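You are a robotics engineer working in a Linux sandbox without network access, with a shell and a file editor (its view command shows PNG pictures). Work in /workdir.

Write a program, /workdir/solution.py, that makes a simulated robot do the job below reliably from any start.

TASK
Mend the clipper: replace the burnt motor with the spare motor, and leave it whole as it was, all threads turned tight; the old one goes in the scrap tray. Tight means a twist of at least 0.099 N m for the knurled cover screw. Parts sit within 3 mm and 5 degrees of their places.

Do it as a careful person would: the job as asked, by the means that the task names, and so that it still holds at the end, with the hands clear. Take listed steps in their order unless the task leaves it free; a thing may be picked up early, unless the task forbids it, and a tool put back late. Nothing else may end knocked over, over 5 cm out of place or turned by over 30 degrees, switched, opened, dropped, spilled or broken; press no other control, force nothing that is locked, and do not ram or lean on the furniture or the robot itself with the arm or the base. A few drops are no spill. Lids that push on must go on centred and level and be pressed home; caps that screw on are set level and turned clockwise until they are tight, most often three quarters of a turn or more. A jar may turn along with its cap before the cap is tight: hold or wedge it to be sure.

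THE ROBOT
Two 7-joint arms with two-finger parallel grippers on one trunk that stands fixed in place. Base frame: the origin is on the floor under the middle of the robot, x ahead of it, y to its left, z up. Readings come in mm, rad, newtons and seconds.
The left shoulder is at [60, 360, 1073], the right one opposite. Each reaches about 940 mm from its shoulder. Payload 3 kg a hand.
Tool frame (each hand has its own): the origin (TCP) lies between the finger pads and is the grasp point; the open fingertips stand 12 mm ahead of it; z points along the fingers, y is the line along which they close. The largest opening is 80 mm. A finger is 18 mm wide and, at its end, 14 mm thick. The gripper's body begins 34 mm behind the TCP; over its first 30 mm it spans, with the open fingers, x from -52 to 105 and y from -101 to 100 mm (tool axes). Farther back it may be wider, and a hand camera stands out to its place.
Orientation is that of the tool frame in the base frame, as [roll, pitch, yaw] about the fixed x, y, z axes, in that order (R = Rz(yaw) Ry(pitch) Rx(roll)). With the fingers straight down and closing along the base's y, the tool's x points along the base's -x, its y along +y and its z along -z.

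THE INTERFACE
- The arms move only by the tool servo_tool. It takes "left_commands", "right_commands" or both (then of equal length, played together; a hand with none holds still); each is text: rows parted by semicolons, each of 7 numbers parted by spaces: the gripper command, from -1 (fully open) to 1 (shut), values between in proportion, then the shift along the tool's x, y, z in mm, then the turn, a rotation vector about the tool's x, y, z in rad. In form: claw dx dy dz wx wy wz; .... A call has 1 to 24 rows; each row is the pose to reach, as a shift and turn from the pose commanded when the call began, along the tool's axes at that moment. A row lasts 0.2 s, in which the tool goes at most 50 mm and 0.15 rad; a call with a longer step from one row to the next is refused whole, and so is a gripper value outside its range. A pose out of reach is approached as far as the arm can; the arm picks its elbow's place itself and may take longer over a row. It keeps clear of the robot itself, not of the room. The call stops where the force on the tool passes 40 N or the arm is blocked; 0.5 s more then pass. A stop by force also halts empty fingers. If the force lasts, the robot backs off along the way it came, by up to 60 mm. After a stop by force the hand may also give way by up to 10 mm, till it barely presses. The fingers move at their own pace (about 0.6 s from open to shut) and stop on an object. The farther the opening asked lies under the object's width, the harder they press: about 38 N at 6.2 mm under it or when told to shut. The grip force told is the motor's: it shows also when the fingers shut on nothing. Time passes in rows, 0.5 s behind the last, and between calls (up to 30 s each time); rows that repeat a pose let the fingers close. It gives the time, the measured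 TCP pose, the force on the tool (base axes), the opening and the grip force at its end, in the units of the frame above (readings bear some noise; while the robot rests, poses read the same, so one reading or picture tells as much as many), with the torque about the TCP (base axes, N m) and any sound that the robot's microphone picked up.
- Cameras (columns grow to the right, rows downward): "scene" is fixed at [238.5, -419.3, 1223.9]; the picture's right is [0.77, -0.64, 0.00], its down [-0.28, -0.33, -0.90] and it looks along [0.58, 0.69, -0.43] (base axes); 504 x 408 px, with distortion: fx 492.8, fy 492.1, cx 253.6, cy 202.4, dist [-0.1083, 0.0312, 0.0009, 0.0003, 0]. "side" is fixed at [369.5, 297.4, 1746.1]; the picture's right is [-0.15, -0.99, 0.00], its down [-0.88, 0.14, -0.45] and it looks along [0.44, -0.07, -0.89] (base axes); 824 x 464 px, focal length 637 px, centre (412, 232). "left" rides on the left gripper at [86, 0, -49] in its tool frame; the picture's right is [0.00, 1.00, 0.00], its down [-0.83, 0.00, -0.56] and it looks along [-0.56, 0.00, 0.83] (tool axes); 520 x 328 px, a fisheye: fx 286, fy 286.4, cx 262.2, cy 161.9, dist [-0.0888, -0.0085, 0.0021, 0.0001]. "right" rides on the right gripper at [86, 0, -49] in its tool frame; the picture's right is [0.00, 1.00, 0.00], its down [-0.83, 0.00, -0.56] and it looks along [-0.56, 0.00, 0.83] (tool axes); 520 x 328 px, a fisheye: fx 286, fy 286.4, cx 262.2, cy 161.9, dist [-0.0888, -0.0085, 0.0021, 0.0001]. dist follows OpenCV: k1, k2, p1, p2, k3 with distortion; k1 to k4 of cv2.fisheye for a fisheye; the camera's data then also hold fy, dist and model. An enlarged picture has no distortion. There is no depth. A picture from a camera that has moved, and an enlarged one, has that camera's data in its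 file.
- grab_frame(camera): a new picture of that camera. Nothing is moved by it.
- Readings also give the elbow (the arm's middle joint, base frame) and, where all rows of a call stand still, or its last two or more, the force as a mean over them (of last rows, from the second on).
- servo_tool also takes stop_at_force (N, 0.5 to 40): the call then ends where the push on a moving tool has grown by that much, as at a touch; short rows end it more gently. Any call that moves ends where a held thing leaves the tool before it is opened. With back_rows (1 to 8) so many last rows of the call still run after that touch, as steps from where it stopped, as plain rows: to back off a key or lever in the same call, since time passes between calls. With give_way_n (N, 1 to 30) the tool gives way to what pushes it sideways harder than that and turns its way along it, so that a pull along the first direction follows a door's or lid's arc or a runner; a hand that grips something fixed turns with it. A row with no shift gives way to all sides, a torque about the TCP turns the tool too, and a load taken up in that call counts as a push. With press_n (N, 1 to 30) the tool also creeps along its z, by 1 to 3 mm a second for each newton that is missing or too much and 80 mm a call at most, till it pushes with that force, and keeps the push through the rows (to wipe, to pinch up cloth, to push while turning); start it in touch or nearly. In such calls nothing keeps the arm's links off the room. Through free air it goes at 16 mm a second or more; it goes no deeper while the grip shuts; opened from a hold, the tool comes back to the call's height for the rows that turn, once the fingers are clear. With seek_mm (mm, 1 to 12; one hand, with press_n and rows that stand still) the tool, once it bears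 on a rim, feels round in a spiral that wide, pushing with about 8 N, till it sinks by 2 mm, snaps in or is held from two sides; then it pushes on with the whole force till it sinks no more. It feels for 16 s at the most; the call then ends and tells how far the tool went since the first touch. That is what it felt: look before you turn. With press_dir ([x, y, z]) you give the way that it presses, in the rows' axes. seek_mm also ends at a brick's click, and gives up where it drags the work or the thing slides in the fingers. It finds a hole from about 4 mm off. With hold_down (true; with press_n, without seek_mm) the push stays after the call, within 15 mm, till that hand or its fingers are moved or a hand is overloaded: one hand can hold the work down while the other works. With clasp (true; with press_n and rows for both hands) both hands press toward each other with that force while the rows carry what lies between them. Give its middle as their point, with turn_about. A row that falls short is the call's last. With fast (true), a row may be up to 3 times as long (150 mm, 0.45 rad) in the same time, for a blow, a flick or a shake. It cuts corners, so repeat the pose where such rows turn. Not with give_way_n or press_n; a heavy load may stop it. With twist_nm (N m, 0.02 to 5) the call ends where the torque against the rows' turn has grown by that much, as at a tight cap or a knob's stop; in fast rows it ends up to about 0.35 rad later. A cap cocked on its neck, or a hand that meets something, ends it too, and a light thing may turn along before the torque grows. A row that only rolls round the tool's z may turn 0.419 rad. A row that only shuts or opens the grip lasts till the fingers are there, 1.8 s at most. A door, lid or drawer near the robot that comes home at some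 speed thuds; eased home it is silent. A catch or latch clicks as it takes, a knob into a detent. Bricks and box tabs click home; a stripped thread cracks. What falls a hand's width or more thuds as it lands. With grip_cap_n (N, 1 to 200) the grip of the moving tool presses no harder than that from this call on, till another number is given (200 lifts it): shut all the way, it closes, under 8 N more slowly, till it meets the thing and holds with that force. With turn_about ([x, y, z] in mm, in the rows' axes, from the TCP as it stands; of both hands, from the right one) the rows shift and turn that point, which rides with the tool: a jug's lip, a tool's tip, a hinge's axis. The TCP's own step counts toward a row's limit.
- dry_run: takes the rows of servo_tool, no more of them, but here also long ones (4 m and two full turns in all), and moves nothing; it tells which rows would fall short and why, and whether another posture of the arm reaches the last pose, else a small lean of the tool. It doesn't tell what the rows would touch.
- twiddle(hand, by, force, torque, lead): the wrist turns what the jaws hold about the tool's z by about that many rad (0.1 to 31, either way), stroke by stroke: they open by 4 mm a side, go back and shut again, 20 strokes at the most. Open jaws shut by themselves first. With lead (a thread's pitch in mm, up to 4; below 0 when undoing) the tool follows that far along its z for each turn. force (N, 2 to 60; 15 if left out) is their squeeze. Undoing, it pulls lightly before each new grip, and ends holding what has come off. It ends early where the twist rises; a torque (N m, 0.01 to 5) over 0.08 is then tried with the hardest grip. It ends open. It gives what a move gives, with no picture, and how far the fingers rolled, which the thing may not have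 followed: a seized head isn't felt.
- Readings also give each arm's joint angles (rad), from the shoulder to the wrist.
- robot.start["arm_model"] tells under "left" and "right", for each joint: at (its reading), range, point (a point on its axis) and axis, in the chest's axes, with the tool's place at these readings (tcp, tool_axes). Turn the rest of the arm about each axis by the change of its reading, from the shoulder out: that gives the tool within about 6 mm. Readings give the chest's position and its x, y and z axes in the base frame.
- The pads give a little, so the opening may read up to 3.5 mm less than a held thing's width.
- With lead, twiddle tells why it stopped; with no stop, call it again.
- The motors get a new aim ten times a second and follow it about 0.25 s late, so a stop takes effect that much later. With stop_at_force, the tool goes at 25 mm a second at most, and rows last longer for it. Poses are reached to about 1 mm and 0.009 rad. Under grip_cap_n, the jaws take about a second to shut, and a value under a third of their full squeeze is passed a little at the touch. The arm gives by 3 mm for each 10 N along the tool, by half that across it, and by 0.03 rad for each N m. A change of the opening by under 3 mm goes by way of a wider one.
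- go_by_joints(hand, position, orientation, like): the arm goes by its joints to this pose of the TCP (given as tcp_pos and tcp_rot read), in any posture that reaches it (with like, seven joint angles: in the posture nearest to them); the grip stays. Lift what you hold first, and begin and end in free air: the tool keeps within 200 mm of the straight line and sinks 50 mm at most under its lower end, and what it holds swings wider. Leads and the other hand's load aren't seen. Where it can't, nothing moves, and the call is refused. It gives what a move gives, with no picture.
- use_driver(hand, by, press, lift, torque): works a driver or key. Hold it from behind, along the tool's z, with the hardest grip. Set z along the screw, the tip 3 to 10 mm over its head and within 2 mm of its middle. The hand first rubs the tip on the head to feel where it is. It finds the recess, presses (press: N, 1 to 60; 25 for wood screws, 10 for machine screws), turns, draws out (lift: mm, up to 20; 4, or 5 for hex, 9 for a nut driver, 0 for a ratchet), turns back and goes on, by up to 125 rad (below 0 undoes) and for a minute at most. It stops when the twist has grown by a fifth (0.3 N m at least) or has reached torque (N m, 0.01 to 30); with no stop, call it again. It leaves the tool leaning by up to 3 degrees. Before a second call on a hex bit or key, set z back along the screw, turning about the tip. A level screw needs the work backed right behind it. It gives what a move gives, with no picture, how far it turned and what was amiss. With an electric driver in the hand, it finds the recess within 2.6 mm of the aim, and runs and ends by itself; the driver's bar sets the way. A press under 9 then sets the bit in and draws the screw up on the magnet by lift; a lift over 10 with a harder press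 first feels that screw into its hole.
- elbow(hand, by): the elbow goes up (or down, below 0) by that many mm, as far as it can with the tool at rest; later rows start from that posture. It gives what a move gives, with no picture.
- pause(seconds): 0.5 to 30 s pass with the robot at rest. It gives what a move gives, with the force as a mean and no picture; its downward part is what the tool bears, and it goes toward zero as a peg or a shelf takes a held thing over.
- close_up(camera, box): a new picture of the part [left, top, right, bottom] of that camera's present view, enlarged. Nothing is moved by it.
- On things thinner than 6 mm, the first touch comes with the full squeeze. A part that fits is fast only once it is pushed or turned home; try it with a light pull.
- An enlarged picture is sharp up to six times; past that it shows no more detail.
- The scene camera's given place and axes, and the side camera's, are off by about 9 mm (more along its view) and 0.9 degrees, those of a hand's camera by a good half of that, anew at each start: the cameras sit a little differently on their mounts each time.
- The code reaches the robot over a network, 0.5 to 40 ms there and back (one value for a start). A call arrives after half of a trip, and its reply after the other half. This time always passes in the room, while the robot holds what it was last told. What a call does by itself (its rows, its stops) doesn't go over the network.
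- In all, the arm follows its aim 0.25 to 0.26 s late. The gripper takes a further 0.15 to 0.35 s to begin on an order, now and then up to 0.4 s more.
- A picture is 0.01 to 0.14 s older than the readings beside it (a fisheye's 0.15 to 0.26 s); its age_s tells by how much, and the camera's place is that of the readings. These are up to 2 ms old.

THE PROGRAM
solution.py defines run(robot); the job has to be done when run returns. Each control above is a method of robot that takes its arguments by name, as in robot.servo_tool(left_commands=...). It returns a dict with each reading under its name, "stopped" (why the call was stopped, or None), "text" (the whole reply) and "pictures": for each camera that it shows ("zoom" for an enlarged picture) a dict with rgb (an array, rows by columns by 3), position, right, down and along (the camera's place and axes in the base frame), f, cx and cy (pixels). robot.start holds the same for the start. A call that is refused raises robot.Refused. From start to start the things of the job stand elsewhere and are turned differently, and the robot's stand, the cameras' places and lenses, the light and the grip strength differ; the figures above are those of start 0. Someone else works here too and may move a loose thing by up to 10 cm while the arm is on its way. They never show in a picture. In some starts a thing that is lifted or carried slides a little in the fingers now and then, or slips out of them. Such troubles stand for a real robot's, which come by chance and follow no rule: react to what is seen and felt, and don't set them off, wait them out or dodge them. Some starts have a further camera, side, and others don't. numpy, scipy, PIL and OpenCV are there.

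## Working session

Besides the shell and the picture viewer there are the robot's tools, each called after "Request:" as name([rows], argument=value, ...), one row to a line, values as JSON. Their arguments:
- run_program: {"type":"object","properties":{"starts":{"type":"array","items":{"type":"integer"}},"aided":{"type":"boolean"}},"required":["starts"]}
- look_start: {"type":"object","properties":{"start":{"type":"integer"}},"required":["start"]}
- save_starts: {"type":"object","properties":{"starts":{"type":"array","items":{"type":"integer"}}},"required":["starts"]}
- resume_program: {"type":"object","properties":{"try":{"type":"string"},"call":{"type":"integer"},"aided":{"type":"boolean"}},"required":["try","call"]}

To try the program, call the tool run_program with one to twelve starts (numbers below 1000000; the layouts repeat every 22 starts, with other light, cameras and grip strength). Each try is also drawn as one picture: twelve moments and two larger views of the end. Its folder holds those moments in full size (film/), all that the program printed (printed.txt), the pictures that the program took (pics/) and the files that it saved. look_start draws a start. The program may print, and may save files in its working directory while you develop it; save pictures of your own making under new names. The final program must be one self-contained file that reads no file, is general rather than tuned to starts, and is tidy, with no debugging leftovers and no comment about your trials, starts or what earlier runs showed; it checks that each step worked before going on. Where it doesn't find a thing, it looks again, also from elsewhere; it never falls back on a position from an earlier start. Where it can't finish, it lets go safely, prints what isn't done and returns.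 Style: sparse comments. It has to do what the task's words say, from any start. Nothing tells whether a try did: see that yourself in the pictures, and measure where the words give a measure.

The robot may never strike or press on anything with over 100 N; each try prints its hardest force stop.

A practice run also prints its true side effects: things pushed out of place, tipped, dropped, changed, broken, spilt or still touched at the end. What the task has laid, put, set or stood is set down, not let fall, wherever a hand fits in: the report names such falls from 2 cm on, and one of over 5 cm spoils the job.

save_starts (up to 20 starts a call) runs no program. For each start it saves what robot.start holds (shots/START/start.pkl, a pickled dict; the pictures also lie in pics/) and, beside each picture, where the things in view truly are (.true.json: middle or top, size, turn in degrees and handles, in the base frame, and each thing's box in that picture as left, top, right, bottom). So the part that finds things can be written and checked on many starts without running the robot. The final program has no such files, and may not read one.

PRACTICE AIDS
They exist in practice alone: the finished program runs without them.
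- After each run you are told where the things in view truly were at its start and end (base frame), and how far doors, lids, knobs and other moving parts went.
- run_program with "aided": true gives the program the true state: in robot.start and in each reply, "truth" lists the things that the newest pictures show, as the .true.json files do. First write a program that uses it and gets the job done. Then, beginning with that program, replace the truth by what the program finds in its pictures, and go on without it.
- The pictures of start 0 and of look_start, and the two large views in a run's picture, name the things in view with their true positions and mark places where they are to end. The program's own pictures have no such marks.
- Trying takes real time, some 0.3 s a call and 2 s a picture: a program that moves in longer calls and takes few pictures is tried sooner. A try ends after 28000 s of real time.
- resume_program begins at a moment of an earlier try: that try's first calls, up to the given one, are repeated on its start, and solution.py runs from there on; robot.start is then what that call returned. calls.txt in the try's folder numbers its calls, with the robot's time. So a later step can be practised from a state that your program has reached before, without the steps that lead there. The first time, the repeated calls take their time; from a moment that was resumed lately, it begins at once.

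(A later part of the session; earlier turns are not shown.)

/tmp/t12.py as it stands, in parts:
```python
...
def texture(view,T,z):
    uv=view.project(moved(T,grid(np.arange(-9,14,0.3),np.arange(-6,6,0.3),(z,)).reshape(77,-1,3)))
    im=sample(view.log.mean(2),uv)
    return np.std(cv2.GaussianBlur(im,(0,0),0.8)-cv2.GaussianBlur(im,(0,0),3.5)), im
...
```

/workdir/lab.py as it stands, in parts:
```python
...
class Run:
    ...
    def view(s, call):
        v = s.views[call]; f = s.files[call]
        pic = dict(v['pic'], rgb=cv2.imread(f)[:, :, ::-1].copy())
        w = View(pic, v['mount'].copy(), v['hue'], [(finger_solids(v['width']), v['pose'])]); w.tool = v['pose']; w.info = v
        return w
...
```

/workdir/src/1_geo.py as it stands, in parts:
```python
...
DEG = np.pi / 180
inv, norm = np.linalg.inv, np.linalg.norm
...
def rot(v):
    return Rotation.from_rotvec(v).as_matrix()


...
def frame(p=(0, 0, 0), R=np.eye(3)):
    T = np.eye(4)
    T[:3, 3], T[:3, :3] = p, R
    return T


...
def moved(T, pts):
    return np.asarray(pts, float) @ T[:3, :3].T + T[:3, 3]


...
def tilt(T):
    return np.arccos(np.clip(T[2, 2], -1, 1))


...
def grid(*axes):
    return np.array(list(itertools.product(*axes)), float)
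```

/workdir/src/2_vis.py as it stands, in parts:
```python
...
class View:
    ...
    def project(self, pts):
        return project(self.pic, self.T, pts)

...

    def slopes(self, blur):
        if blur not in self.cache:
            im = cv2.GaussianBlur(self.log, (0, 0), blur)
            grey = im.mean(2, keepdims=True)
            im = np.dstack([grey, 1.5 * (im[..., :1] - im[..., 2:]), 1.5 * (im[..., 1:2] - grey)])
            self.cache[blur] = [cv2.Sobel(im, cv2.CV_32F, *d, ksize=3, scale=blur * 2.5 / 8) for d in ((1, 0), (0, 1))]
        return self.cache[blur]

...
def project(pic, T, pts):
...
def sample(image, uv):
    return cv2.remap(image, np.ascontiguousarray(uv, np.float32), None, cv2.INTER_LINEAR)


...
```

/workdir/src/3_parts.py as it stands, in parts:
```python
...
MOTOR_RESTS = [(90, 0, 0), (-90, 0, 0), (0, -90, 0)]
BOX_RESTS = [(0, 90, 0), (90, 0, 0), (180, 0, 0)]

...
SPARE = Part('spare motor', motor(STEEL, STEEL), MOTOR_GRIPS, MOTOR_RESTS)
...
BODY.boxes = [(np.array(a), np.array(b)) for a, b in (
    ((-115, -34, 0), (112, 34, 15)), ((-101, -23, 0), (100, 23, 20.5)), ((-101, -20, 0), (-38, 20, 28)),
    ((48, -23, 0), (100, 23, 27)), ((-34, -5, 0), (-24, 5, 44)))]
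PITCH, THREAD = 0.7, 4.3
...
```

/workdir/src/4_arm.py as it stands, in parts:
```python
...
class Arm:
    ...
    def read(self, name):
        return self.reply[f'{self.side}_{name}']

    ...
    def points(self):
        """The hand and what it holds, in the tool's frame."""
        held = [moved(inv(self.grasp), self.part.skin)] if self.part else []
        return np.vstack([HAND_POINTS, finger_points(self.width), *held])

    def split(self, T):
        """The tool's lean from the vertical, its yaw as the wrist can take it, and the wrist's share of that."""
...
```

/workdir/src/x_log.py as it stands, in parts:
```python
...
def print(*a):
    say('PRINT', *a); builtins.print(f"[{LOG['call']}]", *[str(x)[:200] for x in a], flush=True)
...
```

```bash
cd /workdir && sed -n 330,620p src/6_job.py; cat src/x_drop.py src/x_log.py; cat lab.py mock.py
```

```text
        if arm.part and arm.width < arm.grip.width - 7:
            part, arm.part = arm.part, None
            self.bench.poses[part] = arm.pose @ inv(arm.grasp)
            arm.jaws(60)
            self.hunt(part)
            raise Setback('it slipped from the fingers')

    def check_grasp(self, arm):
        """Sees how far the part has slid down in the fingers."""
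        part = arm.part
        view = arm.photo(moved(self.where(part), part.middle), part.size / 2 + 18)
        view.hidden_by.pop()
        self.check_hold(arm)
        T = self.where(part)
        score, seen = match([view], part.solids, [shifted(T, -Z * 4)], 9, 1, (), (Z,), ())
        if score > 0.4 and gap(seen, T)[0] > 1.6:
            arm.grasp = inv(seen) @ arm.pose

    def back_off(self, arm, T, why):
        """Gives up a grasp at the tool pose T."""
        self.spoilt.append(T)
        arm.go(arm.aim @ frame(-Z * HOVER))
        raise Setback(why)

    def take_hold(self, arm, part, grip):
        """Shuts the fingers on the part; its pose in the hand follows from the readings."""
        arm.jaws(0)
        if not grip.width - 4.5 < arm.width < grip.width + 2:
            arm.jaws(grip.width + grip.play)
            self.back_off(arm, arm.pose, 'the fingers did not close on it as they should')
        arm.part, arm.grasp, arm.grip = part, inv(self.bench.poses.pop(part)) @ arm.pose, grip

    def pick(self, arm, part, grasp, grip):
        bench, fitted = self.bench, self.bench.fitted(part)
        was = bench.poses[part]
        arm.opening = max(grip.width + grip.play, 36)
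        self.travel(arm, was @ grasp @ frame(-Z * HOVER))
        if not bench.recheck(arm.photo(moved(was, part.middle), part.size / 2 + 25), part, 5 if fitted else 24):
            self.spoilt.append(was @ grasp)
            self.hunt(part)
            raise Setback('it was not where it had been')
        if gap(was, bench.poses[part])[0] > 8 or (part.turn and gap(was, bench.poses[part])[1] > 0.15):
            raise Setback('it has moved')
        T = bench.poses[part] @ grasp if part.turn else shifted(was @ grasp, (bench.poses[part] - was)[:3, 3])
        arm.opening, above = grip.width + grip.play, T @ frame(-Z * 24)
        arm.go(above)
        arm.settle(above, min(grip.play / 12, 1))
        if gap(arm.pose, above)[0] > 3:
            self.back_off(arm, T, 'the hand does not get to it')
        if not (arm.lower(T @ frame(-Z * 5), 4, 4) or arm.lower(T, 4, 1.3)):
            arm.settle(T, 0.8)
        elif gap(arm.pose, T)[0] > 3:
            self.back_off(arm, T, 'the fingers met something on their way down')
        self.take_hold(arm, part, grip)
        centred = (inv(grasp) @ arm.grasp)[:3, 3] * (1, 0, 1) if part.turn else (inv(T) @ arm.pose)[2, 3] * Z
        arm.grasp = grasp @ frame(centred)
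        if fitted:
            self.draw_out(arm)
        arm.rise(20, 7)
        self.check_hold(arm)

    def draw_out(self, arm):
        """Lifts a part off its seat. If it snaps in, a slight twist braces the clipper in its jig."""
        start = arm.aim
        for way in (0, 1, -1, 1, -1)[arm.part is CLAMP:]:
            for _ in range(6 * abs(way)):
                arm.go(frame(arm.aim[:3, 3], rot(Z * way * 0.015) @ arm.aim[:3, :3]))
                if abs(arm.read('moment')[2]) > 0.5:
                    break
            arm.rise(8, 0.7 if way else 2)
            arm.go(shifted(start, Z * 9))
            if arm.load() < LIFTED_CLIPPER:
                return
            arm.go(start, 2)
        self.let_go(arm)
        raise Setback('it does not come off the clipper')

    def let_go(self, arm):
        self.bench.poses[arm.part], arm.part = self.where(arm.part), None
        arm.jaws(arm.grip.width + arm.grip.play)
        arm.go(arm.aim @ frame(-Z * HOVER), 15)

    def height(self, arm, goal):
        """How far the held part is above its goal."""
        return (moved(self.where(arm.part), arm.part.middle) - moved(goal, arm.part.middle))[2]

    def insert(self, arm, goal):
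        part = arm.part
        seated = 1.8 if part is SCREW else 2.4
        for offset in TRIALS[:3 if part is SCREW else None]:
            T = goal @ frame((*offset, 0)) @ arm.grasp
            above = shifted(T, Z * (14 if part is COVER else 11))
            arm.go(above, 5)
            arm.settle(above, 0.5)
            arm.lower(shifted(T, -Z * 6))
            self.check_hold(arm)
            if part is SCREW and self.height(arm, goal) > seated:
                arm.seek()
            elif part is not SCREW and self.height(arm, goal) < 3:
                arm.lower(shifted(arm.aim, -Z * 5), 6, 1)
            self.check_hold(arm)
            if self.height(arm, goal) > seated:
                self.check_grasp(arm)
            if self.height(arm, goal) < seated:
                return
            arm.rise(above[2, 3] - arm.aim[2, 3], 4)
        arm.rise(20)
        raise (Setback if part is SCREW else Misfit)('it does not go down into its place')

    def put(self, arm, goal, place):
        bench, part, snug = self.bench, arm.part, place in (self.seat, self.stand)
        self.travel(arm, shifted(goal, Z * 30) @ arm.grasp)
        if gap(arm.pose, shifted(goal, Z * 30) @ arm.grasp)[0] > 8:
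            self.spoilt.append(goal @ arm.grasp)
            raise Setback('the hand does not get to its place')
        if place == self.tray:
            was = bench.poses[TRAY]
            if not bench.recheck(arm.photo(was[:3, 3], 85), TRAY):
                self.hunt(TRAY)
                raise Setback('the tray was not where it had been')
            if gap(was, bench.poses[TRAY])[0] > 4 or gap(was, bench.poses[TRAY])[1] > 0.1:
                raise Setback('the tray has moved')
        if snug:
            self.check_grasp(arm)
            self.insert(arm, goal)
        else:
            arm.lower(shifted(goal, Z * 10) @ arm.grasp, 4, 4) or arm.lower(shifted(goal, -Z * 8) @ arm.grasp)
            self.check_hold(arm)
            if self.height(arm, goal) > 11:
                self.spoilt += [goal @ arm.grasp] * 3
                arm.rise(20)
                raise Setback('something is in its way')
        self.let_go(arm)
        bench.poses[part] = goal = shifted(goal, -Z * MOTOR_GAP * (snug and part is SPARE))
        view = arm.photo(moved(goal, part.middle), part.size / 2 + 25)
        if tilt(goal) > 0.01 or not bench.recheck(view, part, 6 if snug else 16):
            self.hunt(part)
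            raise Setback('it has to be taken again')
        off, turn = gap(goal, bench.poses[part])
        if place == self.seat and (off > 2.8 or part.turn and turn > 4 * DEG):
            raise Setback('it does not sit in its place')

    # The screw

    def over_screw(self):
        """Sets the open fingers round the screw's head. Returns the grip point and the free range of yaw."""
        bench, arm = self.bench, self.left
        p = moved(bench.poses[SCREW], SCREW.grips[0].point)
        yaws = np.arange(-150, 111, 5) * DEG
        room = np.array([bench.clearance(moved(tool(p, yaw), HAND_POINTS), [SCREW]) if arm.reaches(tool(p, yaw)) else -99
                         for yaw in yaws])
        _, i, n = max((min(room[i:i + n + 1].min(), 15) + n / 2 - abs(yaws[i + n // 2]), i, n)
                      for n in range(12, 29, 2) for i in range(len(yaws) - n))
        if room[i:i + n + 1].min() < 0:
            raise Stuck('the hand has no room to turn the screw')
        arm.opening = 32
        self.travel(arm, tool(p + Z * HOVER, yaws[i + n // 2]))
        if not bench.recheck(arm.photo(p - Z * 10, 30), SCREW, 6):
            raise Setback('the screw is not seen in the cover')
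        p = moved(bench.poses[SCREW], SCREW.grips[0].point)
        T = tool(p, yaws[i + n // 2])
        arm.go(shifted(T, Z * 15))
        arm.settle(shifted(T, Z * 15), 0.8)
        if arm.lower(T, 4, 4) and gap(arm.pose, T)[0] > 3:
            self.back_off(arm, T, 'the fingers met something on their way down to the screw')
        return p, yaws[i], yaws[i + n]

    def leave_screw(self):
        self.left.jaws(32)
        self.left.rise(HOVER)

    def stroke(self, p, start, end, opening, **options):
        """Rolls the open hand to start, grips and turns toward end along the thread. Returns the angle turned."""
        arm = self.left

        def roll(opening, a, b, rise, **options):
            first, n = arm.aim, int(abs(b - a) / 0.38) + 1
            rows = [shifted(first, Z * rise * k / n) @ frame(R=rot(-Z * (b - a) * k / n)) for k in range(n + 1)]
            return arm.play([(opening, T) for T in rows], **options)

        roll(26, arm.split(arm.aim)[1], start, 0)
        if gap(arm.pose, tool(p, start))[0] > 0.9:
            arm.settle(tool(p, start), 0.7)
        why = roll(opening, start, end, (end - start) / (2 * np.pi) * PITCH, **options)
        if not 11 < arm.width < 18:
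            self.leave_screw()
            raise Setback("the screw's head is not between the fingers")
        return arm.split(arm.pose)[1] - start, why

    def unscrew(self):
        arm = self.left
        p, low, high = self.over_screw()
        turns, enough = 0.0, THREAD / PITCH + 0.4
        while turns < 12:
            angle, _ = self.stroke(p + Z * min(turns * PITCH, THREAD), low, high, 0)
            turns += max(angle, 0.3) / (2 * np.pi)
            if turns > enough:
                start = arm.aim
                arm.rise(4, 2)
                if arm.load() < LIFTED_CLIPPER:
                    self.bench.poses[SCREW] = frame(arm.pose[:3, 3] - SCREW.grips[0].point)
                    self.take_hold(arm, SCREW, SCREW.grips[0])
                    arm.rise(20, 7)
                    return
                arm.go(start, 2)
                enough = turns + 0.7
        self.leave_screw()
        raise Stuck('the screw does not come out')

    def tighten(self):
        arm = self.left
        p, low, high = self.over_screw()
        turns, proofs = 0.0, 0
        while turns < 10 and proofs < 2:
            here = p - Z * min(turns * PITCH, THREAD)
            if not proofs:
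                angle, why = self.stroke(here, high, low, 11, twist_nm=0.06)
                turns += max(-angle, 0.3) / (2 * np.pi)
            if proofs or why and turns > 4:
                arm.jaws(26)
                arm.go(tool(here, high))
                arm.settle(tool(here, high), 0.6)
                arm.reply = self.robot.twiddle(hand=arm.side, by=1.0, force=30, torque=TIGHT, lead=PITCH)
                arm.aim, arm.opening = arm.pose, 26
                proofs = proofs + 1 if 'torque' in (arm.reply['stopped'] or '') else 0
        self.leave_screw()
        if proofs < 2:
            raise Stuck('the screw does not come tight')

    # The steps

    def take_off_cover(self):
        self.bring(COVER, self.mat)
        for part in (BURNT, YOKE, CLAMP):
            self.bench.poses[part] = self.bench.poses[BODY] @ frame(SEATS[part])

    def check_scrap(self):
        bench = self.bench
        view = self.look(self.left, bench.poses[TRAY][:3, 3], 85, 240)
        for part in (TRAY, BURNT):
            if not (view and bench.recheck(view, part)):
                self.hunt(part)
        self.bring(BURNT, self.tray)

    def steps(self):
        def carry(part, place):
            return functools.partial(self.bring, part, place)

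        steps = [('find the parts', self.survey),
                 ('undo the screw', self.unscrew),
                 ('put the screw in its stand', carry(SCREW, self.stand)),
                 ('take off the cover', self.take_off_cover),
                 ('look into the clipper', self.inspect),
                 ('take out the clamp', carry(CLAMP, self.mat)),
                 ('take out the yoke', carry(YOKE, self.mat)),
                 ('put the burnt motor in the scrap tray', carry(BURNT, self.tray))]
        for part in (SPARE, YOKE, CLAMP, COVER):
            steps += [(f'find the seat of the {part.name}', self.inspect), (f'fit the {part.name}', carry(part, self.seat))]
        return steps + [('set the screw in', carry(SCREW, self.seat)), ('tighten the screw', self.tighten),
                        ('see that the burnt motor is in the scrap tray', self.check_scrap)]

    def clear_hands(self):
        """Sets down what is still held and parks both hands."""
        if self.holder:
            self.holder.lower(shifted(self.holder.pose, -Z * 300), 3, 4)
            self.let_go(self.holder)
        for arm in self.arms:
            self.park(arm)


def run(robot):
    job = Job(robot)
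    steps, setbacks = job.steps(), 0
    while steps:
        try:
            steps[0][1]()
            steps, setbacks = steps[1:], 0
        except (Setback, Stuck, robot.Refused) as trouble:
            print(f'{steps[0][0]}: {trouble}')
            setbacks += 1
            if isinstance(trouble, Stuck) or setbacks > 2:
                break
    try:
        job.clear_hands()
    except (Setback, Stuck, robot.Refused) as trouble:
        print(f'park the hands: {trouble}')
    print('Not done: ' + '; '.join(name for name, _ in steps) if steps else 'The clipper is mended.')


# ---- practice harness: lets motors fall on purpose ----
def drop_trial(self, part, rng, over):
    bench = self.bench; self.spoilt = []
    for attempt in range(6):
        try:
            if part not in bench.poses and not self.holder: self.hunt(part)
            if self.holder is self.left: break
            way, (arm, grasp, grip, goal) = self.next_carry(part, self.seat if part is SPARE else self.between, 20)
            if not arm.part: self.pick(arm, part, grasp, grip)
            if arm is self.left and tilt(self.where(part)) < 0.1 and (part is BURNT or way == self.seat): break
            self.put(arm, goal, way)
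        except Setback as e: print('H', part.name, e)
    else: raise Stuck('harness gave up')
    arm, body = self.left, bench.poses[BODY]
    for _ in range(200):
        if over == 'seat': G = body @ flat(rng.uniform(-3, 6), rng.uniform(-6, 6), rng.uniform(30, 60), rng.uniform(-0.2, 0.2))
        elif over == 'clipper': G = body @ flat(rng.uniform(-10, 110), rng.uniform(-35, 35), rng.uniform(40, 62), rng.uniform(-0.7, 0.7))
        else: G = bench.poses[TRAY] @ flat(rng.uniform(-60, 60), rng.uniform(-50, 50), rng.uniform(36, 60), rng.uniform(-3, 3))
        if arm.reaches(G @ arm.grasp) and arm.spare_reach(G @ arm.grasp) > 10 and self.margin(arm, [G @ arm.grasp]) > 4: break
    else: G = body @ flat(0, 0, 50)
    self.travel(arm, G @ arm.grasp); arm.rest()
    say('DROP', part.name, over, (inv(body) @ G)[:3, 3])
    arm.jaws(50); arm.jaws(0)
    try: self.check_hold(arm)
    except Setback: say('FOUND', moved(bench.poses[part], part.middle), f'{heading(bench.poses[part]) / DEG:.0f} {tilt(bench.poses[part]) / DEG:.0f}', true_text(part))
def drop_steps(self):
    import functools
    steps = _steps(self); rng = np.random.default_rng(int(abs(self.left.pose[0, 3]) * 1000))
    T = lambda part, over: (f'drop {part.name}', functools.partial(drop_trial, self, part, rng, over))
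    return steps[:7] + [T(BURNT, 'seat'), T(BURNT, 'clipper'), steps[7], T(SPARE, 'seat'), T(SPARE, 'clipper')] + steps[8:10]
_steps = Job.steps; Job.steps = drop_steps


# ---- development logging ----
import pickle, time, sys, os, traceback
np.set_printoptions(precision=2, suppress=True, linewidth=170)
LOG = dict(call=0, t=0.0, truth={}, n=0, job=None)
PARTS = (SCREW, COVER, CLAMP, YOKE, BURNT, SPARE, STAND, TRAY, BODY)
TRUE_NAME = {SCREW: 'knurled cover screw', COVER: 'clipper cover', CLAMP: 'motor clamp', YOKE: 'drive yoke', BURNT: 'burnt motor', SPARE: 'spare motor', STAND: 'screw stand', TRAY: 'scrap tray', BODY: 'hair clipper body'}
import builtins
def say(*a):
    with open('log.txt', 'a') as f: builtins.print(f"[{LOG['call']:4d} {LOG['t']:4.0f}]", *a, file=f)
def print(*a):
    say('PRINT', *a); builtins.print(f"[{LOG['call']}]", *[str(x)[:200] for x in a], flush=True)
class Proxy:
    def __init__(s, robot):
        s._r, s.start, s.Refused = robot, robot.start, robot.Refused
    def __getattr__(s, name):
        def call(**kw):
            r = getattr(s._r, name)(**kw)
            LOG['call'] += 1; LOG['t'] = r.get('time_s', LOG['t'])
            if r.get('pictures'): LOG['truth'] = {t['name']: t for t in r.get('truth', [])}
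            side = 'right' if 'right_commands' in kw or kw.get('hand') == 'right' else 'left'
            if r.get('stopped') or r.get('heard'):
                say('   !', side, np.array(r[side + '_tcp_pos']), 'w', r[side + '_gripper_width'], (r.get('stopped') or '')[:110], '| heard ' + str(r['heard']) if r.get('heard') else '', r.get('fingers rolled', ''))
            for line in r.get('text', '').split('\n'):
                if 'short' in line or 'out of reach' in line: say('   ?', line[:200])
            return r
        return call
def true_text(part):
    t = LOG['truth'].get(TRUE_NAME[part])
    return f"true {t.get('centre', t.get('top'))} {t.get('yaw')} tilt {t.get('tilt')}" if t else ''
_match, _calibrate, _photo, _load = match, calibrate, Arm.photo, Arm.load
def match(views, solids, poses, span, step, others=(), *a, **kw):
    t0 = time.process_time(); view = views[-1]
    score, T = _match(views, solids, poses, span, step, others, *a, **kw)
    part = next((p for p in PARTS if p.solids is solids), None)
    if part:
        d = (moved(T, part.middle) - moved(poses[0], part.middle))
        say(f"   see {sys._getframe(1).f_code.co_name} {part.name} {score:.2f} at {moved(T, part.middle + X * (0.6 if part is BODY else 0))} yaw {heading(T) / DEG:.1f} tilt {np.arccos(min(T[2, 2], 1)) / DEG:.1f} {true_text(part)} ({time.process_time() - t0:.1f}s) pic {view.call}")
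        name = lambda s: next((p.name for p in PARTS if p.solids is s), None)
        with open('matches.pkl', 'ab') as f:
            pickle.dump(dict(call=view.call, calls=[v.call for v in views], a=a, part=part.name, poses=poses[:20], span=span, step=step, others=[(name(s), P) for s, P in others], kw=kw, score=score, T=T, who=sys._getframe(1).f_code.co_name, truth=LOG['truth'].get(TRUE_NAME[part])), f)
    return score, T
def calibrate(views, T, loose):
    score, T = _calibrate(views, T, loose)
    say(f'   cal {len(views)} {score:.2f} {T[:3, 3]} {heading(T) / DEG:.1f} mount {views[0].mount} {true_text(BODY)}')
    return score, T
def photo(self, p=None, half=None):
    v = _photo(self, p, half); v.call = LOG['call']
    with open('views.pkl', 'ab') as f:
        pickle.dump(dict(call=v.call, side=self.side, pic={k: x for k, x in v.pic.items() if k != 'rgb'}, mount=self.mount.copy(), hue=self.mat_hue.copy(), width=self.width, pose=self.pose, truth=LOG['truth'], held=(self.part.name, self.grasp) if self.part else None), f)
    return v
def load(self):
    w = _load(self); say(f'   load {w:.2f}'); return w
Arm.photo, Arm.load = photo, load
_identify = Bench.identify
def identify(self, views, part, p, any_angle):
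    with open('finds.pkl', 'ab') as f:
        pickle.dump(dict(calls=[v.call for v in views], part=part.name, p=p, any_angle=any_angle, z=self.z, poses={q.name: T for q, T in self.poses.items()}, truth=LOG['truth'].get(TRUE_NAME[part])), f)
    return _identify(self, views, part, p, any_angle)
Bench.identify = identify
_spots = coloured_spots
def coloured_spots(views, part, lo, hi):
    r = _spots(views, part, lo, hi); say('   spots', *r, true_text(part), [v.call for v in views])
    with open('spots.pkl', 'ab') as f:
        pickle.dump(dict(calls=[v.call for v in views], part=part.name, lo=lo, hi=hi, poses={q.name: T for q, T in LOG['job'].bench.poses.items()}, truth=LOG['truth'].get(TRUE_NAME[part])), f)
    return r
_refit = Bench.refit_clipper
def refit(self, views):
    ok = _refit(self, views); T = self.poses[BODY]; say('   refit', ok, T[:3, 3], f'{heading(T) / DEG:.1f}', true_text(BODY), [v.call for v in views]); return ok
Bench.refit_clipper = refit
def traced(name, text):
    inner = getattr(Job, name)
    def outer(self, *a, **k):
        LOG['job'] = self
        if text: say(name, text(self, *a, **k))
        t0 = time.process_time(); g0 = a[0].grasp if name == 'check_grasp' else None
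        r = inner(self, *a, **k)
        if name == 'plan':
            if r[0]:
                q = r[0]; T = q[3] @ q[1]; lean, yaw, _ = q[0].split(T)
                say(f'plan {a[0].name} {r[1]:.0f}: {q[0].side} grasp {q[1][:3, 3]} lean {norm(lean) / DEG:.0f} yaw {yaw / DEG:.0f} goal {q[3][:3, 3]} {heading(q[3]) / DEG:.0f} spare {q[0].spare_reach(T):.0f} hand {self.bench.clearance(moved(T, HAND_POINTS), [a[0]]):.0f} ({time.process_time() - t0:.1f}s)')
            else: say('plan', a[0].name, 'none', f'({time.process_time() - t0:.1f}s)')
        if name == 'over_screw': say('   arc', r[0], round(r[1] / DEG), round(r[2] / DEG))
        if name == 'check_grasp' and a[0].grasp is not g0: say('   slid; grasp now', a[0].grasp[:3, 3], 'w', a[0].width)
        if name == 'feel_mat': say('   mat felt', r, 'seen', self.bench.z, 'at', self.left.pose[:3, 3])
        if name == 'take_hold': say('   holds w', a[0].width, 'grip', a[0].read('gripper_force'), 'at', a[0].pose[:3, 3])
        if name == 'survey':
            for (box,), C in self.bench.card: say('   card', moved(C, [0, box[0][1], 0]), moved(C, [0, box[1][1], 0]))
            pickle.dump((self.bench.z, {p.name: T for p, T in self.bench.poses.items()}, self.bench.card, self.bench.mat), open('bench.pkl', 'wb'))
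        return r
    setattr(Job, name, outer)
for n in ('plan', 'over_screw', 'take_hold', 'survey', 'check_grasp', 'feel_mat'): traced(n, None)
traced('hunt', lambda s, p, *a, **k: p.name); traced('pick', lambda s, a, p, *r: f'{a.side} {p.name}'); traced('put', lambda s, a, g, pl: f'{a.part.name} {pl.__name__} tcp {(g @ a.grasp)[:3, 3]}')
traced('unscrew', lambda s: ''); traced('tighten', lambda s: '')
_run = run
def run(robot):
    try: _run(Proxy(robot))
    except Exception: say(traceback.format_exc()); builtins.print('CRASH', traceback.format_exc()[-400:])
    say('end')
import pickle, glob, sys, time
sys.path.insert(0,'/workdir')
for f in sorted(glob.glob('/workdir/src/[0-9]_*.py')): exec(compile(open(f).read(), f, 'exec'))
from dev import *
def load(path):
    shots, truth = pickle.load(open(path + '/shots.pkl', 'rb'))
    mounts = {'l': np.zeros(6), 'r': np.zeros(6)}; V = {}; hues = mounts['hues'] = {'l': np.zeros(2), 'r': np.zeros(2)}
    for tag, pic, T, w, off in shots:
        v = View(pic, mounts['r' if tag[0] == 'r' else 'l'], hues['r' if tag[0] == 'r' else 'l'], [(finger_solids(w), T)]); v.tool = T; v.off = off
        V.setdefault(tag, []).append(v)
    return V, truth, mounts
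import os
PARTS = {p.name: p for p in (SCREW, COVER, CLAMP, YOKE, BURNT, SPARE, STAND, TRAY, BODY)}
TRUE_NAME = {SCREW: 'knurled cover screw', COVER: 'clipper cover', CLAMP: 'motor clamp', YOKE: 'drive yoke', BURNT: 'burnt motor', SPARE: 'spare motor', STAND: 'screw stand', TRAY: 'scrap tray', BODY: 'hair clipper body'}
def unpickle(f):
    out = []
    with open(f, 'rb') as h:
        while True:
            try: out.append(pickle.load(h))
            except EOFError: return out
class Run:
    def __init__(s, run, start):
        s.dir = f'/workdir/runs/{run:03d}_start{start}'
        s.views = {v['call']: v for v in unpickle(s.dir + '/views.pkl')}
        fs = sorted((f for f in glob.glob(s.dir + '/pics/*.png') if not os.path.basename(f).startswith('000')), key=lambda f: int(os.path.basename(f).split('_')[0]))
        s.files = dict(zip(s.views, fs[-len(s.views):]))
        s.matches = unpickle(s.dir + '/matches.pkl')
    def view(s, call):
        v = s.views[call]; f = s.files[call]
        pic = dict(v['pic'], rgb=cv2.imread(f)[:, :, ::-1].copy())
        w = View(pic, v['mount'].copy(), v['hue'], [(finger_solids(v['width']), v['pose'])]); w.tool = v['pose']; w.info = v
        return w
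def recal(R):
    cs = [c for c in R.views if c < 27 and R.files[c].endswith('zoom.png') and R.views[c]['side'] == 'left'][:6]
    mount = R.views[[c for c in R.views if c > cs[-1]][0]]['mount'].copy(); old = mount.copy()
    V = [R.view(c) for c in cs]
    for v in V: v.mount = mount
    s, body = calibrate(V, pickle.load(open(R.dir + '/bench.pkl', 'rb'))[1]['clipper'], True)
    print('recal', round(s, 2), old, '->', mount, body[:3, 3])
    return mount, body
# kinematic stand-in: checks row limits and the flow of the job, with perfect sight
import sys, os, json, glob, pickle
os.makedirs('/tmp/mock', exist_ok=True); os.chdir('/tmp/mock')
src = ''.join(open(f).read() for f in sorted(glob.glob('/workdir/src/[0-9]_*.py')))
exec(compile(src, 'sol', 'exec'))
def world(n):
    f = sorted(glob.glob(f'/workdir/runs/*_start{n}/bench.pkl'))
    if f: return pickle.load(open(f[-1], 'rb'))
    T = {}
    for f in glob.glob(f'/workdir/shots/{n}/pics/*.true.json'):
        for t in json.load(open(f))['things']: T[t['name']] = t
    b = flat(*T['hair clipper body']['centre'][:2], 742, -np.pi / 2)
    P = {'clipper': b, 'screw stand': b @ frame((-175, 10, 0)), 'spare motor': SPARE.resting(rot(Z * T['spare motor']['yaw'] * DEG), *T['spare motor']['centre'][:2], 742),
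         'scrap tray': flat(*(T['scrap tray'].get('top') or T['scrap tray']['centre'])[:2], 742, T['scrap tray']['yaw'] * DEG)}
    mat = (abs(PLAN[..., 0] - b[0, 3] - 40) < 210) & (abs(PLAN[..., 1] - 130) < 500)
    return 742, P, [([(np.array([0, 58, -100]), np.array([300, 480, 300]))], flat(b[0, 3] + 52, b[1, 3] + 29, 742) @ frame(R=rot(Y * CARD_LEAN)))], mat
class Robot:
    class Refused(Exception): pass
    def __init__(s, n):
        s.start = pickle.load(open('/workdir/shots/0/start.pkl', 'rb')); s.r = dict(s.start); s.t = 0; s.calls = 0; s.turn = 0; s.least = {}
        s.T = {k: frame(s.start[k + '_tcp_pos'], Rotation.from_euler('xyz', s.start[k + '_tcp_rot']).as_matrix()) for k in ('left', 'right')}
    def reply(s, stopped=None):
        s.calls += 1; r = dict(s.r, stopped=stopped)
        for k, T in s.T.items():
            r[k + '_tcp_pos'] = T[:3, 3].copy(); r[k + '_tcp_rot'] = Rotation.from_matrix(T[:3, :3]).as_euler('xyz'); r[k + '_mean force'] = [0, 0, 0]
        return r
    def pause(s, seconds): s.t += seconds; return s.reply()
    def twiddle(s, **k): return s.reply('torque')
    def servo_tool(s, left_commands=None, right_commands=None, **o):
        k = 'left' if left_commands else 'right'; rows = np.array([r.split() for r in (left_commands or right_commands).split(';')], float)
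        assert len(rows) <= 24; T0 = s.T[k]; arm = getattr(s.job, k); s.t += 0.5
        for row in rows:
            T = T0 @ frame(row[1:4], rot(row[4:])); d, a = gap(s.T[k], T); w = rotvec(inv(s.T[k]) @ T); s.t += 0.2
            assert d <= 50 and (a <= 0.15 or a <= 0.419 and norm(w[:2]) < 1e-3), (d, a)
            if arm.spare_reach(T) < -1: print('   short', k, T[:3, 3].round(), round(arm.spare_reach(T)))
            f = sys._getframe(); names = []
            while f: names.append(f.f_code.co_name); f.f_code.co_name == 'put' and arm.part and setattr(s, 'goal', f.f_locals['goal'] @ arm.grasp); f = f.f_back
            if 'put' in names and 'lower' in names and T[2, 3] < s.goal[2, 3]: s.T[k] = s.goal; return s.reply('force')
            if 'twist_nm' in o:
                s.turn += a
                if s.turn > 38: return s.reply('torque')
            s.T[k] = T; op = (1 - row[0]) * 40
            wide = next((fr for fr in [sys._getframe(i) for i in range(1, len(names))] if fr.f_code.co_name == 'take_hold'), None)
            s.r[k + '_gripper_width'] = arm.grip.width - 1 if arm.part else wide.f_locals['grip'].width - 1 if wide else max(op, 15)
        return s.reply()
for n in map(int, sys.argv[1:]):
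    z, P, card, mat = world(n); robot = Robot(n); print('=== layout', n)
    P = {p: P[p.name] for p in (BODY, STAND, SPARE, TRAY)}
    Arm.photo = lambda self, p=None, half=None: type('V', (), dict(hidden_by=[]))()
    def survey(self):
        robot.job = self; b = self.bench; b.z, b.card, b.mat = z, card, mat; b.poses = dict(P); b.poses.update({p: P[BODY] @ frame(SEATS[p]) for p in (COVER, SCREW)})
    Job.survey = survey; Bench.recheck = lambda *a, **k: True; Job.check_grasp = lambda *a, **k: None; Bench.refit_clipper = lambda *a: True; Job.hunt = lambda *a: None
    if not hasattr(Job, 'plan0'): Job.plan0, Job.over0 = Job.plan, Job.over_screw
    import time
    def plan(self, part, goals, arms):
        t = time.time(); r, cost = Job.plan0(self, part, goals, arms)
        if r:
            out = []
            for T in ([self.bench.poses[part] @ r[1]] if part in self.bench.poses else []) + [r[3] @ r[1]]:
                lean, yaw, _ = r[0].split(T); out.append(f'{T[:3, 3].round()} yaw {yaw / DEG:.0f} reach {r[0].spare_reach(T):.0f} hand {self.bench.clearance(moved(T, HAND_POINTS), [part]):.0f}')
            print(f'{part.name:12s} {cost:.0f} {r[0].side} z{r[1][2, 3]:.0f} lean {norm(lean) / DEG:.0f}:', ' -> '.join(out), f'{time.time() - t:.1f}s' * (time.time() - t > 1))
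        else: print(part.name, 'no plan', f'{time.time() - t:.1f}s')
        return r, cost
    def over(self):
        r = Job.over0(self); print('arc', round(r[1] / DEG), round(r[2] / DEG)); return r
    Job.plan, Job.over_screw = plan, over
    run(robot); print('calls', robot.calls, 'time', round(robot.t))
```

```bash
cd /workdir && mkdir -p old && rm -rf old/src_ctx5 && cp -r src old/src_ctx5 && cat /tmp/t9.py; ls runs | tail -14; cat lg; for s in $(ls -d runs/030_* | sed 's/.*start//'); do echo "== $s"; grep -E "DROP|FOUND|PRINT" runs/030_start$s/log.txt | cut -c1-170 | head -14; done 2>&1 | head -150
```

```text
from lab import *
import types
R=Run(30,18); z,P,card,mat=pickle.load(open(R.dir+'/bench.pkl','rb'))
robot=types.SimpleNamespace(start=pickle.load(open('/workdir/shots/0/start.pkl','rb')))
j=Job(robot); b=j.bench; b.z,b.card,b.mat=z,card,mat
F=unpickle(R.dir+'/finds.pkl')[-1]; b.poses={PARTS[k]:T for k,T in F['poses'].items()}; b.poses[BURNT]=R.matches[-1]['T']
(box,),C=card[0]; print(moved(C,[[0,box[0][1],0],[0,box[1][1],0]]))
for cost,g,grip in grasps(BURNT)[:1]+[x for x in grasps(BURNT) if x[2].axis is X][:2]+[x for x in grasps(BURNT) if x[1][2,3]>20.9][:2]:
    T=b.poses[BURNT]@g; print(cost,T[:3,3],j.effort(j.left,BURNT,T,grip),j.left.spare_reach(T),b.clearance(moved(T,finger_points(grip.width+grip.play)),[BURNT]),b.clearance(moved(T,HAND_POINTS),[BURNT]))
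print(len(grasps(BURNT)))
029_start8
029_start9
030_start1
030_start10
030_start11
030_start12
030_start13
030_start14
030_start15
030_start18
030_start2
030_start3
030_start5
030_start9
#!/bin/sh
# lg run start from to : compact log
sed -e 's/stopped in row [0-9]* (\(left\|right\) hand): the force on the tool changed.*asked[^|]*/touch /; s/stopped in row [0-9]* (\(left\|right\) hand): //; s/  */ /g; s/\[ /[/g; s/ \]/]/g; s/ ([0-9.]*s)//' /workdir/runs/$1_start$2/log.txt | awk -v a=${3:-0} -v b=${4:-99999} '{n=substr($1,2)+0} n>=a && n<=b' | cut -c1-${5:-190}
== 1
[ 222  405] DROP burnt motor seat [ 3.25 -5.17 51.73]
[ 264  527] FOUND [778.51 170.13 774.63] 134 39 true [779.0, 170.0, 774.0] 134.0 tilt 39
[ 294  606] PRINT H burnt motor it has to be taken again
[ 319  675] PRINT H burnt motor it has to be taken again
[ 347  747] PRINT H burnt motor it has to be taken again
[ 374  822] PRINT H burnt motor it has to be taken again
[ 403  898] PRINT H burnt motor it has to be taken again
[ 423  961] PRINT H burnt motor it slipped from the fingers
[ 423  961] PRINT drop burnt motor: harness gave up
[ 424  976] PRINT Not done: drop burnt motor; put the burnt motor in the scrap tray; drop spare motor; drop spare motor; find the seat of the spare motor; fit the spare m
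== 10
[ 222  400] PRINT take out the yoke: no way to carry the yoke was found
[ 223  411] PRINT Not done: take out the yoke; drop burnt motor; drop burnt motor; put the burnt motor in the scrap tray; drop spare motor; drop spare motor; find the sea
== 11
[ 226  412] DROP burnt motor seat [ 3.02 -5.14 55.37]
[ 255  469] FOUND [680.34  90.4  770.98] -112 17 true [680.0, 90.0, 771.0] -112.0 tilt 18
[ 288  546] DROP burnt motor clipper [106.16  28.13  50.63]
[ 307  587] FOUND [732.09 -36.19 755.59] -87 90 true [732.0, -37.0, 755.0] -88.0 tilt 82
[ 335  655] PRINT burnt motor: it has to be taken again
[ 367  725] DROP spare motor seat [ 3.38 -0.78 46.08]
[ 415  890] FOUND [691.28  95.42 764.09] -91 0 true [691.0, 96.0, 764.0] -91.0 tilt 0
[ 429  919] DROP spare motor clipper [102.17 -23.29  52.46]
[ 448  961] FOUND [643.32 -12.69 769.99] -15 48 true [643.0, -13.0, 770.0] -16.0 tilt 132
[ 479 1047] PRINT spare motor: it slipped from the fingers
[ 516 1117] PRINT The clipper is mended.
== 12
[ 242  424] DROP burnt motor seat [ 4.53 -5.8  56.1 ]
[ 284  545] FOUND [784.26 196.68 767.13] -90 25 true [784.0, 196.0, 767.0] -90.0 tilt 26
[ 317  626] DROP burnt motor clipper [ 98.38 -15.22  41.  ]
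[ 329  644] FOUND [770.16  58.19 752.17] -39 0 true [770.0, 58.0, 752.0] -38.0 tilt 0
[ 342  675] PRINT burnt motor: it was not where it had been
[ 374  731] DROP spare motor seat [-1.83 -3.28 54.66]
[ 531 1391] PRINT drop spare motor: the spare motor was not found
[ 532 1424] PRINT Not done: drop spare motor; drop spare motor; find the seat of the spare motor; fit the spare motor
== 13
[ 226  398] DROP burnt motor seat [ 3.67  5.47 42.45]
[ 265  514] FOUND [691.95  35.19 770.66] -96 13 true [692.0, 35.0, 770.0] -96.0 tilt 13
[ 294  586] DROP burnt motor clipper [ 51.67 -21.87  48.37]
[ 306  606] FOUND [605.73 -14.07 752.  ] -92 0 true [606.0, -14.0, 752.0] -92.0 tilt 180
[ 354  705] DROP spare motor seat [-2.45 -5.08 53.42]
[ 521 1457] PRINT drop spare motor: the spare motor was not found
[ 522 1491] PRINT Not done: drop spare motor; drop spare motor; find the seat of the spare motor; fit the spare motor
== 14
[ 231  409] DROP burnt motor seat [ 5.72 -3.41 45.61]
[ 273  533] FOUND [697.08  94.99 767.1 ] -90 29 true [697.0, 95.0, 767.0] -90.0 tilt 30
[ 302  608] PRINT H burnt motor it has to be taken again
[ 315  635] DROP burnt motor clipper [38.42 26.21 49.48]
[ 327  653] FOUND [816.93  72.38 752.18] -100 0 true [817.0, 72.0, 752.0] -101.0 tilt 0
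[ 367  735] PRINT H spare motor it slipped from the fingers
[ 407  814] PRINT H spare motor it slipped from the fingers
[ 417  838] DROP spare motor seat [ 2.6  -1.62 41.12]
[ 553 1414] PRINT drop spare motor: the spare motor was not found
[ 554 1447] PRINT Not done: drop spare motor; drop spare motor; find the seat of the spare motor; fit the spare motor
== 15
[ 211  389] DROP burnt motor seat [ 1.34 -4.35 33.94]
[ 253  510] FOUND [734.62  94.29 766.79] -90 23 true [734.0, 94.0, 767.0] -90.0 tilt 25
[ 284  586] DROP burnt motor clipper [ 76.66 -30.81  40.93]
[ 296  603] FOUND [672.18  -3.45 752.08] -124 0 true [672.0, -4.0, 752.0] -124.0 tilt 0
[ 345  696] DROP spare motor seat [-1.82  3.24 55.63]
[ 413  947] FOUND [737.73  94.92 766.35] -78 9 true [738.0, 95.0, 766.0] -78.0 tilt 11
[ 456 1030] DROP spare motor clipper [19.74 13.88 59.63]
[ 475 1072] FOUND [692.03  80.32 759.51] -13 16 true [692.0, 80.0, 760.0] -13.0 tilt 16
[ 501 1144] PRINT The clipper is mended.
== 18
[ 220  392] DROP burnt motor seat [ 4.34  3.75 48.92]
[ 249  448] FOUND [744.28  96.56 766.3 ] -90 20 true [744.0, 96.0, 766.0] -91.0 tilt 21
[ 281  527] PRINT H burnt motor it slipped from the fingers
[ 297  557] DROP burnt motor clipper [38.84 23.18 47.02]
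[ 309  575] FOUND [804.02 132.85 752.08] 49 0 true [804.0, 133.0, 752.0] 49.0 tilt 0
[ 309  575] PRINT put the burnt motor in the scrap tray: no way to carry the burnt motor was found
[ 310  596] PRINT Not done: put the burnt motor in the scrap tray; drop spare motor; drop spare motor; find the seat of the spare motor; fit the spare motor
== 2
[ 229  400] DROP burnt motor seat [ 2.91  0.2  58.42]
[ 258  457] FOUND [691.81  97.31 765.76] -89 9 true [692.0, 97.0, 765.0] -89.0 tilt 9
[ 289  532] DROP burnt motor clipper [12.95 17.53 41.62]
[ 318  590] FOUND [685.5   92.33 771.85] -117 90 true [685.0, 92.0, 772.0] -116.0 tilt 89
[ 350  668] PRINT burnt motor: it has to be taken again
[ 383  741] DROP spare motor seat [ 1.4  -0.79 55.81]
[ 515 1289] PRINT drop spare motor: the spare motor was not found
[ 516 1322] PRINT Not done: drop spare motor; drop spare motor; find the seat of the spare motor; fit the spare motor
== 3
[ 217  393] DROP burnt motor seat [ 5.12 -2.92 59.77]
[ 259  514] FOUND [731.8   19.37 770.93] -40 12 true [732.0, 20.0, 771.0] -40.0 tilt 13
[ 287  585] DROP burnt motor clipper [-5.93 21.08 58.18]
[ 299  603] FOUND [811.42  67.56 751.95] -74 0 true [812.0, 68.0, 752.0] -74.0 tilt 180
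[ 360  740] DROP spare motor seat [-2.91  2.74 51.3 ]
[ 372  759] FOUND [665.41  53.31 751.95] 126 0 true [665.0, 54.0, 752.0] 126.0 tilt 0
[ 384  788] DROP spare motor clipper [12.24 23.18 60.55]
[ 403  830] FOUND [817.1   46.1  756.97] -53 91 true [817.0, 46.0, 770.0] 94.0 tilt 90
[ 429  931] PRINT spare motor: it was not where it had been
[ 454 1000] PRINT spare motor: it has to be taken again
[ 482 1073] PRINT spare motor: it has to be taken again
[ 509 1144] PRINT spare motor: it has to be taken again
[ 535 1216] PRINT spare motor: it has to be taken again
[ 561 1288] PRINT spare motor: it has to be taken again
== 5
[ 215  393] DROP burnt motor seat [ 2.42 -0.43 59.65]
[ 237  427] FOUND [690.38  95.41 763.89] -88 0 true [690.0, 95.0, 764.0] -88.0 tilt 0
[ 250  455] DROP burnt motor clipper [82.24 13.8  60.74]
[ 262  474] FOUND [697.5  -56.59 751.89] 90 0 true [697.0, -56.0, 752.0] 90.0 tilt 180
[ 309  560] DROP spare motor seat [ 5.83 -0.15 51.72]
[ 321  579] FOUND [764.26  97.33 751.89] -91 0 true [764.0, 97.0, 752.0] -91.0 tilt 180
[ 332  604] DROP spare motor clipper [40.66 19.42 47.59]
[ 351  647] FOUND [772.23 103.35 755.34] 6 70 true [772.0, 103.0, 755.0] 6.0 tilt 68
[ 385  737] PRINT spare motor: it has to be taken again
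[ 411  801] PRINT spare motor: it has to be taken again
[ 439  869] PRINT spare motor: it has to be taken again
[ 468  938] PRINT spare motor: it has to be taken again
[ 497 1007] PRINT spare motor: it has to be taken again
[ 524 1075] PRINT spare motor: it has to be taken again
== 9
[ 242  428] PRINT H burnt motor it slipped from the fingers
[ 257  457] DROP burnt motor seat [ 2.21 -0.5  43.03]
[ 286  515] FOUND [783.34  96.88 768.97] -103 11 true [783.0, 97.0, 769.0] -103.0 tilt 11
[ 324  602] PRINT drop burnt motor: it slipped from the fingers
[ 353  667] PRINT drop burnt motor: it slipped from the fingers
[ 383  746] DROP burnt motor clipper [ 71.78 -20.45  57.18]
[ 395  764] FOUND [714.33  21.49 751.87] -98 0 true [715.0, 21.0, 752.0] -98.0 tilt 180
[ 428  851] DROP spare motor seat [ 0.08  1.11 47.27]
[ 568 1428] PRINT drop spare motor: the spare motor was not found
[ 569 1461] PRINT Not done: drop spare motor; drop spare motor; find the seat of the spare motor; fit the spare motor
```

```bash
cd /workdir && python3 - <<'EOF'
import re
def sub(path, a, b, n=1):
    s = open(path).read(); assert s.count(a) == n, (path, a, s.count(a)); open(path, 'w').write(s.replace(a, b))

# parts
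sub('src/3_parts.py', """    ((-115, -34, 0), (112, 34, 15)), ((-101, -23, 0), (100, 23, 20.5)), ((-101, -20, 0), (-38, 20, 28)),
    ((48, -23, 0), (100, 23, 27)), ((-34, -5, 0), (-24, 5, 44)))]""",
"""    ((-115, -33, 0), (112, 33, 6.5)), ((-81, -30, 0), (-64, 30, 15)), ((42, -30, 0), (60, 30, 15)),
    ((-109, -10, 0), (-101, 10, 15)), ((-101, -23, 0), (102, 23, 20.5)), ((-101, -20, 0), (-38, 20, 28)),
    ((48, -23, 0), (102, 23, 27)), ((-34, -5, 0), (-24, 5, 44)))]""")
sub('src/3_parts.py', """BOX_RESTS = """, """LABEL = grid(np.arange(-9, 14, 0.3), np.arange(-6, 6, 0.3), [20]).reshape(-1, 40, 3)
OVERTURNED = frame(Z * 20, rot(X * np.pi))
BOX_RESTS = """)

# vision
sub('src/2_vis.py', """    def slopes(self, blur):""", """    def texture(self, patch):
        \"\"\"How much fine print shows on a grid of points.\"\"\"
        grey = sample(self.log.mean(2), self.project(patch))
        return np.std(cv2.GaussianBlur(grey, (0, 0), 0.8) - cv2.GaussianBlur(grey, (0, 0), 3.5))

    def slopes(self, blur):""")
EOF
cat > /tmp/t10.py <<'EOF'
from lab import *
# label test on all stored views of the spare whose pose the program found
rows=[]
for d in sorted(glob.glob('runs/029_*')+glob.glob('runs/030_*')):
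    run,start=int(d[5:8]),int(d.split('start')[1]); R=Run(run,start)
    for m in R.matches:
        if m['part']=='spare motor' and m['who'] in('identify','tumbled') and m['score']>0.55 and m['truth']:
            T=m['T']; tt=m['truth'].get('tilt',0) or 0
            if norm(moved(T,SPARE.middle)-m['truth']['centre'])>3: continue
            out=[]
            for c in m['calls']:
                v=R.view(c)
                for s,P in ((1,T),(-1,T@OVERTURNED)):
                    pts=moved(P,LABEL); d_=v.eye-pts.mean((0,1)); f=P[:3,2]@d_/norm(d_)
                    if f>0.3: out.append(f'{"+" if s>0 else "-"}{f:.2f}:{v.texture(pts):.3f}')
            print(run,start,m['call'],m['who'][:4],f"{m['score']:.2f} tilt {tilt(T)/DEG:.0f} true {tt}",*out)
EOF
./py /tmp/t10.py
```

```text
29 0 44 iden 0.77 tilt 0 true 0 +0.82:0.175 +0.87:0.160
29 1 44 iden 0.78 tilt 0 true 0 +0.83:0.213 +0.94:0.177
29 10 38 iden 0.78 tilt 0 true 0 +0.81:0.109 +0.95:0.121
29 16 38 iden 0.75 tilt 0 true 0 +0.83:0.116 +0.94:0.115
29 17 38 iden 0.71 tilt 0 true 0 +0.81:0.108 +0.94:0.109
29 19 56 iden 0.76 tilt 0 true 0 +0.75:0.124 +0.87:0.133
29 19 282 iden 0.77 tilt 0 true 0 +0.85:0.148 +0.95:0.145
29 4 38 iden 0.78 tilt 0 true 0 +0.81:0.107 +0.91:0.113
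29 4 254 iden 0.78 tilt 0 true 0 +0.84:0.100 +0.93:0.108
29 6 45 iden 0.80 tilt 0 true 0 +0.74:0.138 +0.82:0.140
29 7 38 iden 0.80 tilt 0 true 0 +0.81:0.204 +0.93:0.195
29 8 45 iden 0.78 tilt 0 true 0 +0.65:0.121 +0.81:0.144
29 9 45 iden 0.82 tilt 0 true 0 +0.79:0.156 +0.94:0.169
30 1 47 iden 0.81 tilt 0 true 0 +0.82:0.211 +0.94:0.170
30 10 42 iden 0.78 tilt 0 true 0 +0.81:0.113 +0.94:0.120
30 11 41 iden 0.77 tilt 0 true 0 +0.83:0.153 +0.93:0.153
30 11 415 iden 0.73 tilt 0 true 0 +0.82:0.163 +0.94:0.170
30 11 448 tumb 0.72 tilt 48 true 132 +0.95:0.005 +0.68:0.004 +0.58:0.003
30 11 479 iden 0.75 tilt 0 true 0 +0.82:0.164 +0.94:0.159
30 12 45 iden 0.81 tilt 0 true 0 +0.81:0.111 +0.86:0.100
30 13 43 iden 0.73 tilt 0 true 0 +0.78:0.149 +0.83:0.155
30 14 47 iden 0.76 tilt 0 true 0 +0.82:0.139 +0.87:0.144
30 14 367 iden 0.75 tilt 0 true 0 +0.82:0.139 +0.87:0.141
30 14 407 iden 0.83 tilt 0 true 0 +0.82:0.159 +0.94:0.159
30 15 43 iden 0.76 tilt 0 true 0 +0.82:0.129 +0.87:0.133
30 15 413 tumb 0.78 tilt 9 true 11 +0.74:0.126 +0.86:0.105 +0.79:0.106 +0.94:0.144
30 15 475 tumb 0.81 tilt 16 true 16 +0.92:0.172 +0.91:0.142 +0.62:0.083 +0.88:0.123
30 18 45 iden 0.81 tilt 0 true 0 +0.75:0.125 +0.83:0.138
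30 2 42 iden 0.79 tilt 0 true 0 +0.81:0.154 +0.86:0.148
30 3 45 iden 0.76 tilt 0 true 0 +0.76:0.138 +0.82:0.139
30 3 372 iden 0.73 tilt 0 true 0 +0.81:0.170 +0.94:0.167
30 3 422 iden 0.64 tilt 90 true 90 -0.40:0.004
30 3 429 iden 0.61 tilt 90 true 90 +0.39:0.004 +0.36:0.005 -0.34:0.055
30 3 454 iden 0.74 tilt 90 true 90 -0.49:0.005
30 3 482 iden 0.76 tilt 90 true 90 -0.48:0.105
30 3 509 iden 0.71 tilt 90 true 90 -0.47:0.005
30 3 535 iden 0.79 tilt 90 true 90 -0.47:0.105
30 3 561 iden 0.72 tilt 90 true 90 +0.47:0.005
30 5 42 iden 0.76 tilt 0 true 0 +0.82:0.138 +0.88:0.144
30 5 321 iden 0.74 tilt 0 true 180 +0.80:0.003 +0.93:0.009
30 5 344 iden 0.60 tilt 90 true 68 -0.31:0.113
30 5 351 iden 0.62 tilt 90 true 68 -0.31:0.113 +0.35:0.118
30 5 351 tumb 0.78 tilt 70 true 68 +0.65:0.111
30 5 385 iden 0.83 tilt 90 true 82 -0.53:0.122
30 5 411 iden 0.72 tilt 90 true 82 -0.52:0.021
30 5 439 iden 0.78 tilt 90 true 82 -0.53:0.125
30 5 468 iden 0.70 tilt 90 true 82 -0.53:0.024
30 5 497 iden 0.77 tilt 90 true 82 -0.53:0.126
30 5 524 iden 0.73 tilt 90 true 82 -0.52:0.021
30 5 553 iden 0.77 tilt 90 true 82 -0.53:0.116
30 5 578 iden 0.72 tilt 90 true 82 -0.53:0.022
30 5 605 iden 0.79 tilt 90 true 82 -0.53:0.122
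30 5 633 iden 0.69 tilt 90 true 82 -0.52:0.020
30 5 662 iden 0.78 tilt 90 true 82 -0.53:0.120
30 5 688 iden 0.73 tilt 90 true 82 -0.54:0.018
30 5 714 iden 0.83 tilt 90 true 82 -0.52:0.116
30 5 743 iden 0.69 tilt 90 true 82 -0.53:0.025
30 9 42 iden 0.84 tilt 0 true 0 +0.80:0.161 +0.94:0.167
```

```bash
cd /workdir && python3 - <<'EOF'
s=open('src/2_vis.py').read()
s=s.replace("return np.std(cv2.GaussianBlur(grey, (0, 0), 0.8) - cv2.GaussianBlur(grey, (0, 0), 3.5))","return np.percentile(abs(cv2.GaussianBlur(grey, (0, 0), 0.8) - cv2.GaussianBlur(grey, (0, 0), 3.5)), 65)")
open('src/2_vis.py','w').write(s)
EOF
./py /tmp/t10.py | awk '{o=""; for(i=10;i<=NF;i++) o=o" "$i; print $1,$2,$3,$7,$9,o}' | awk '$1==30 && ($2==5||$2==3||$2==11||$2==15) || $2==10 || $2==17 || $2==4' | column -c 200
```

```text
bash: column: command not found
```

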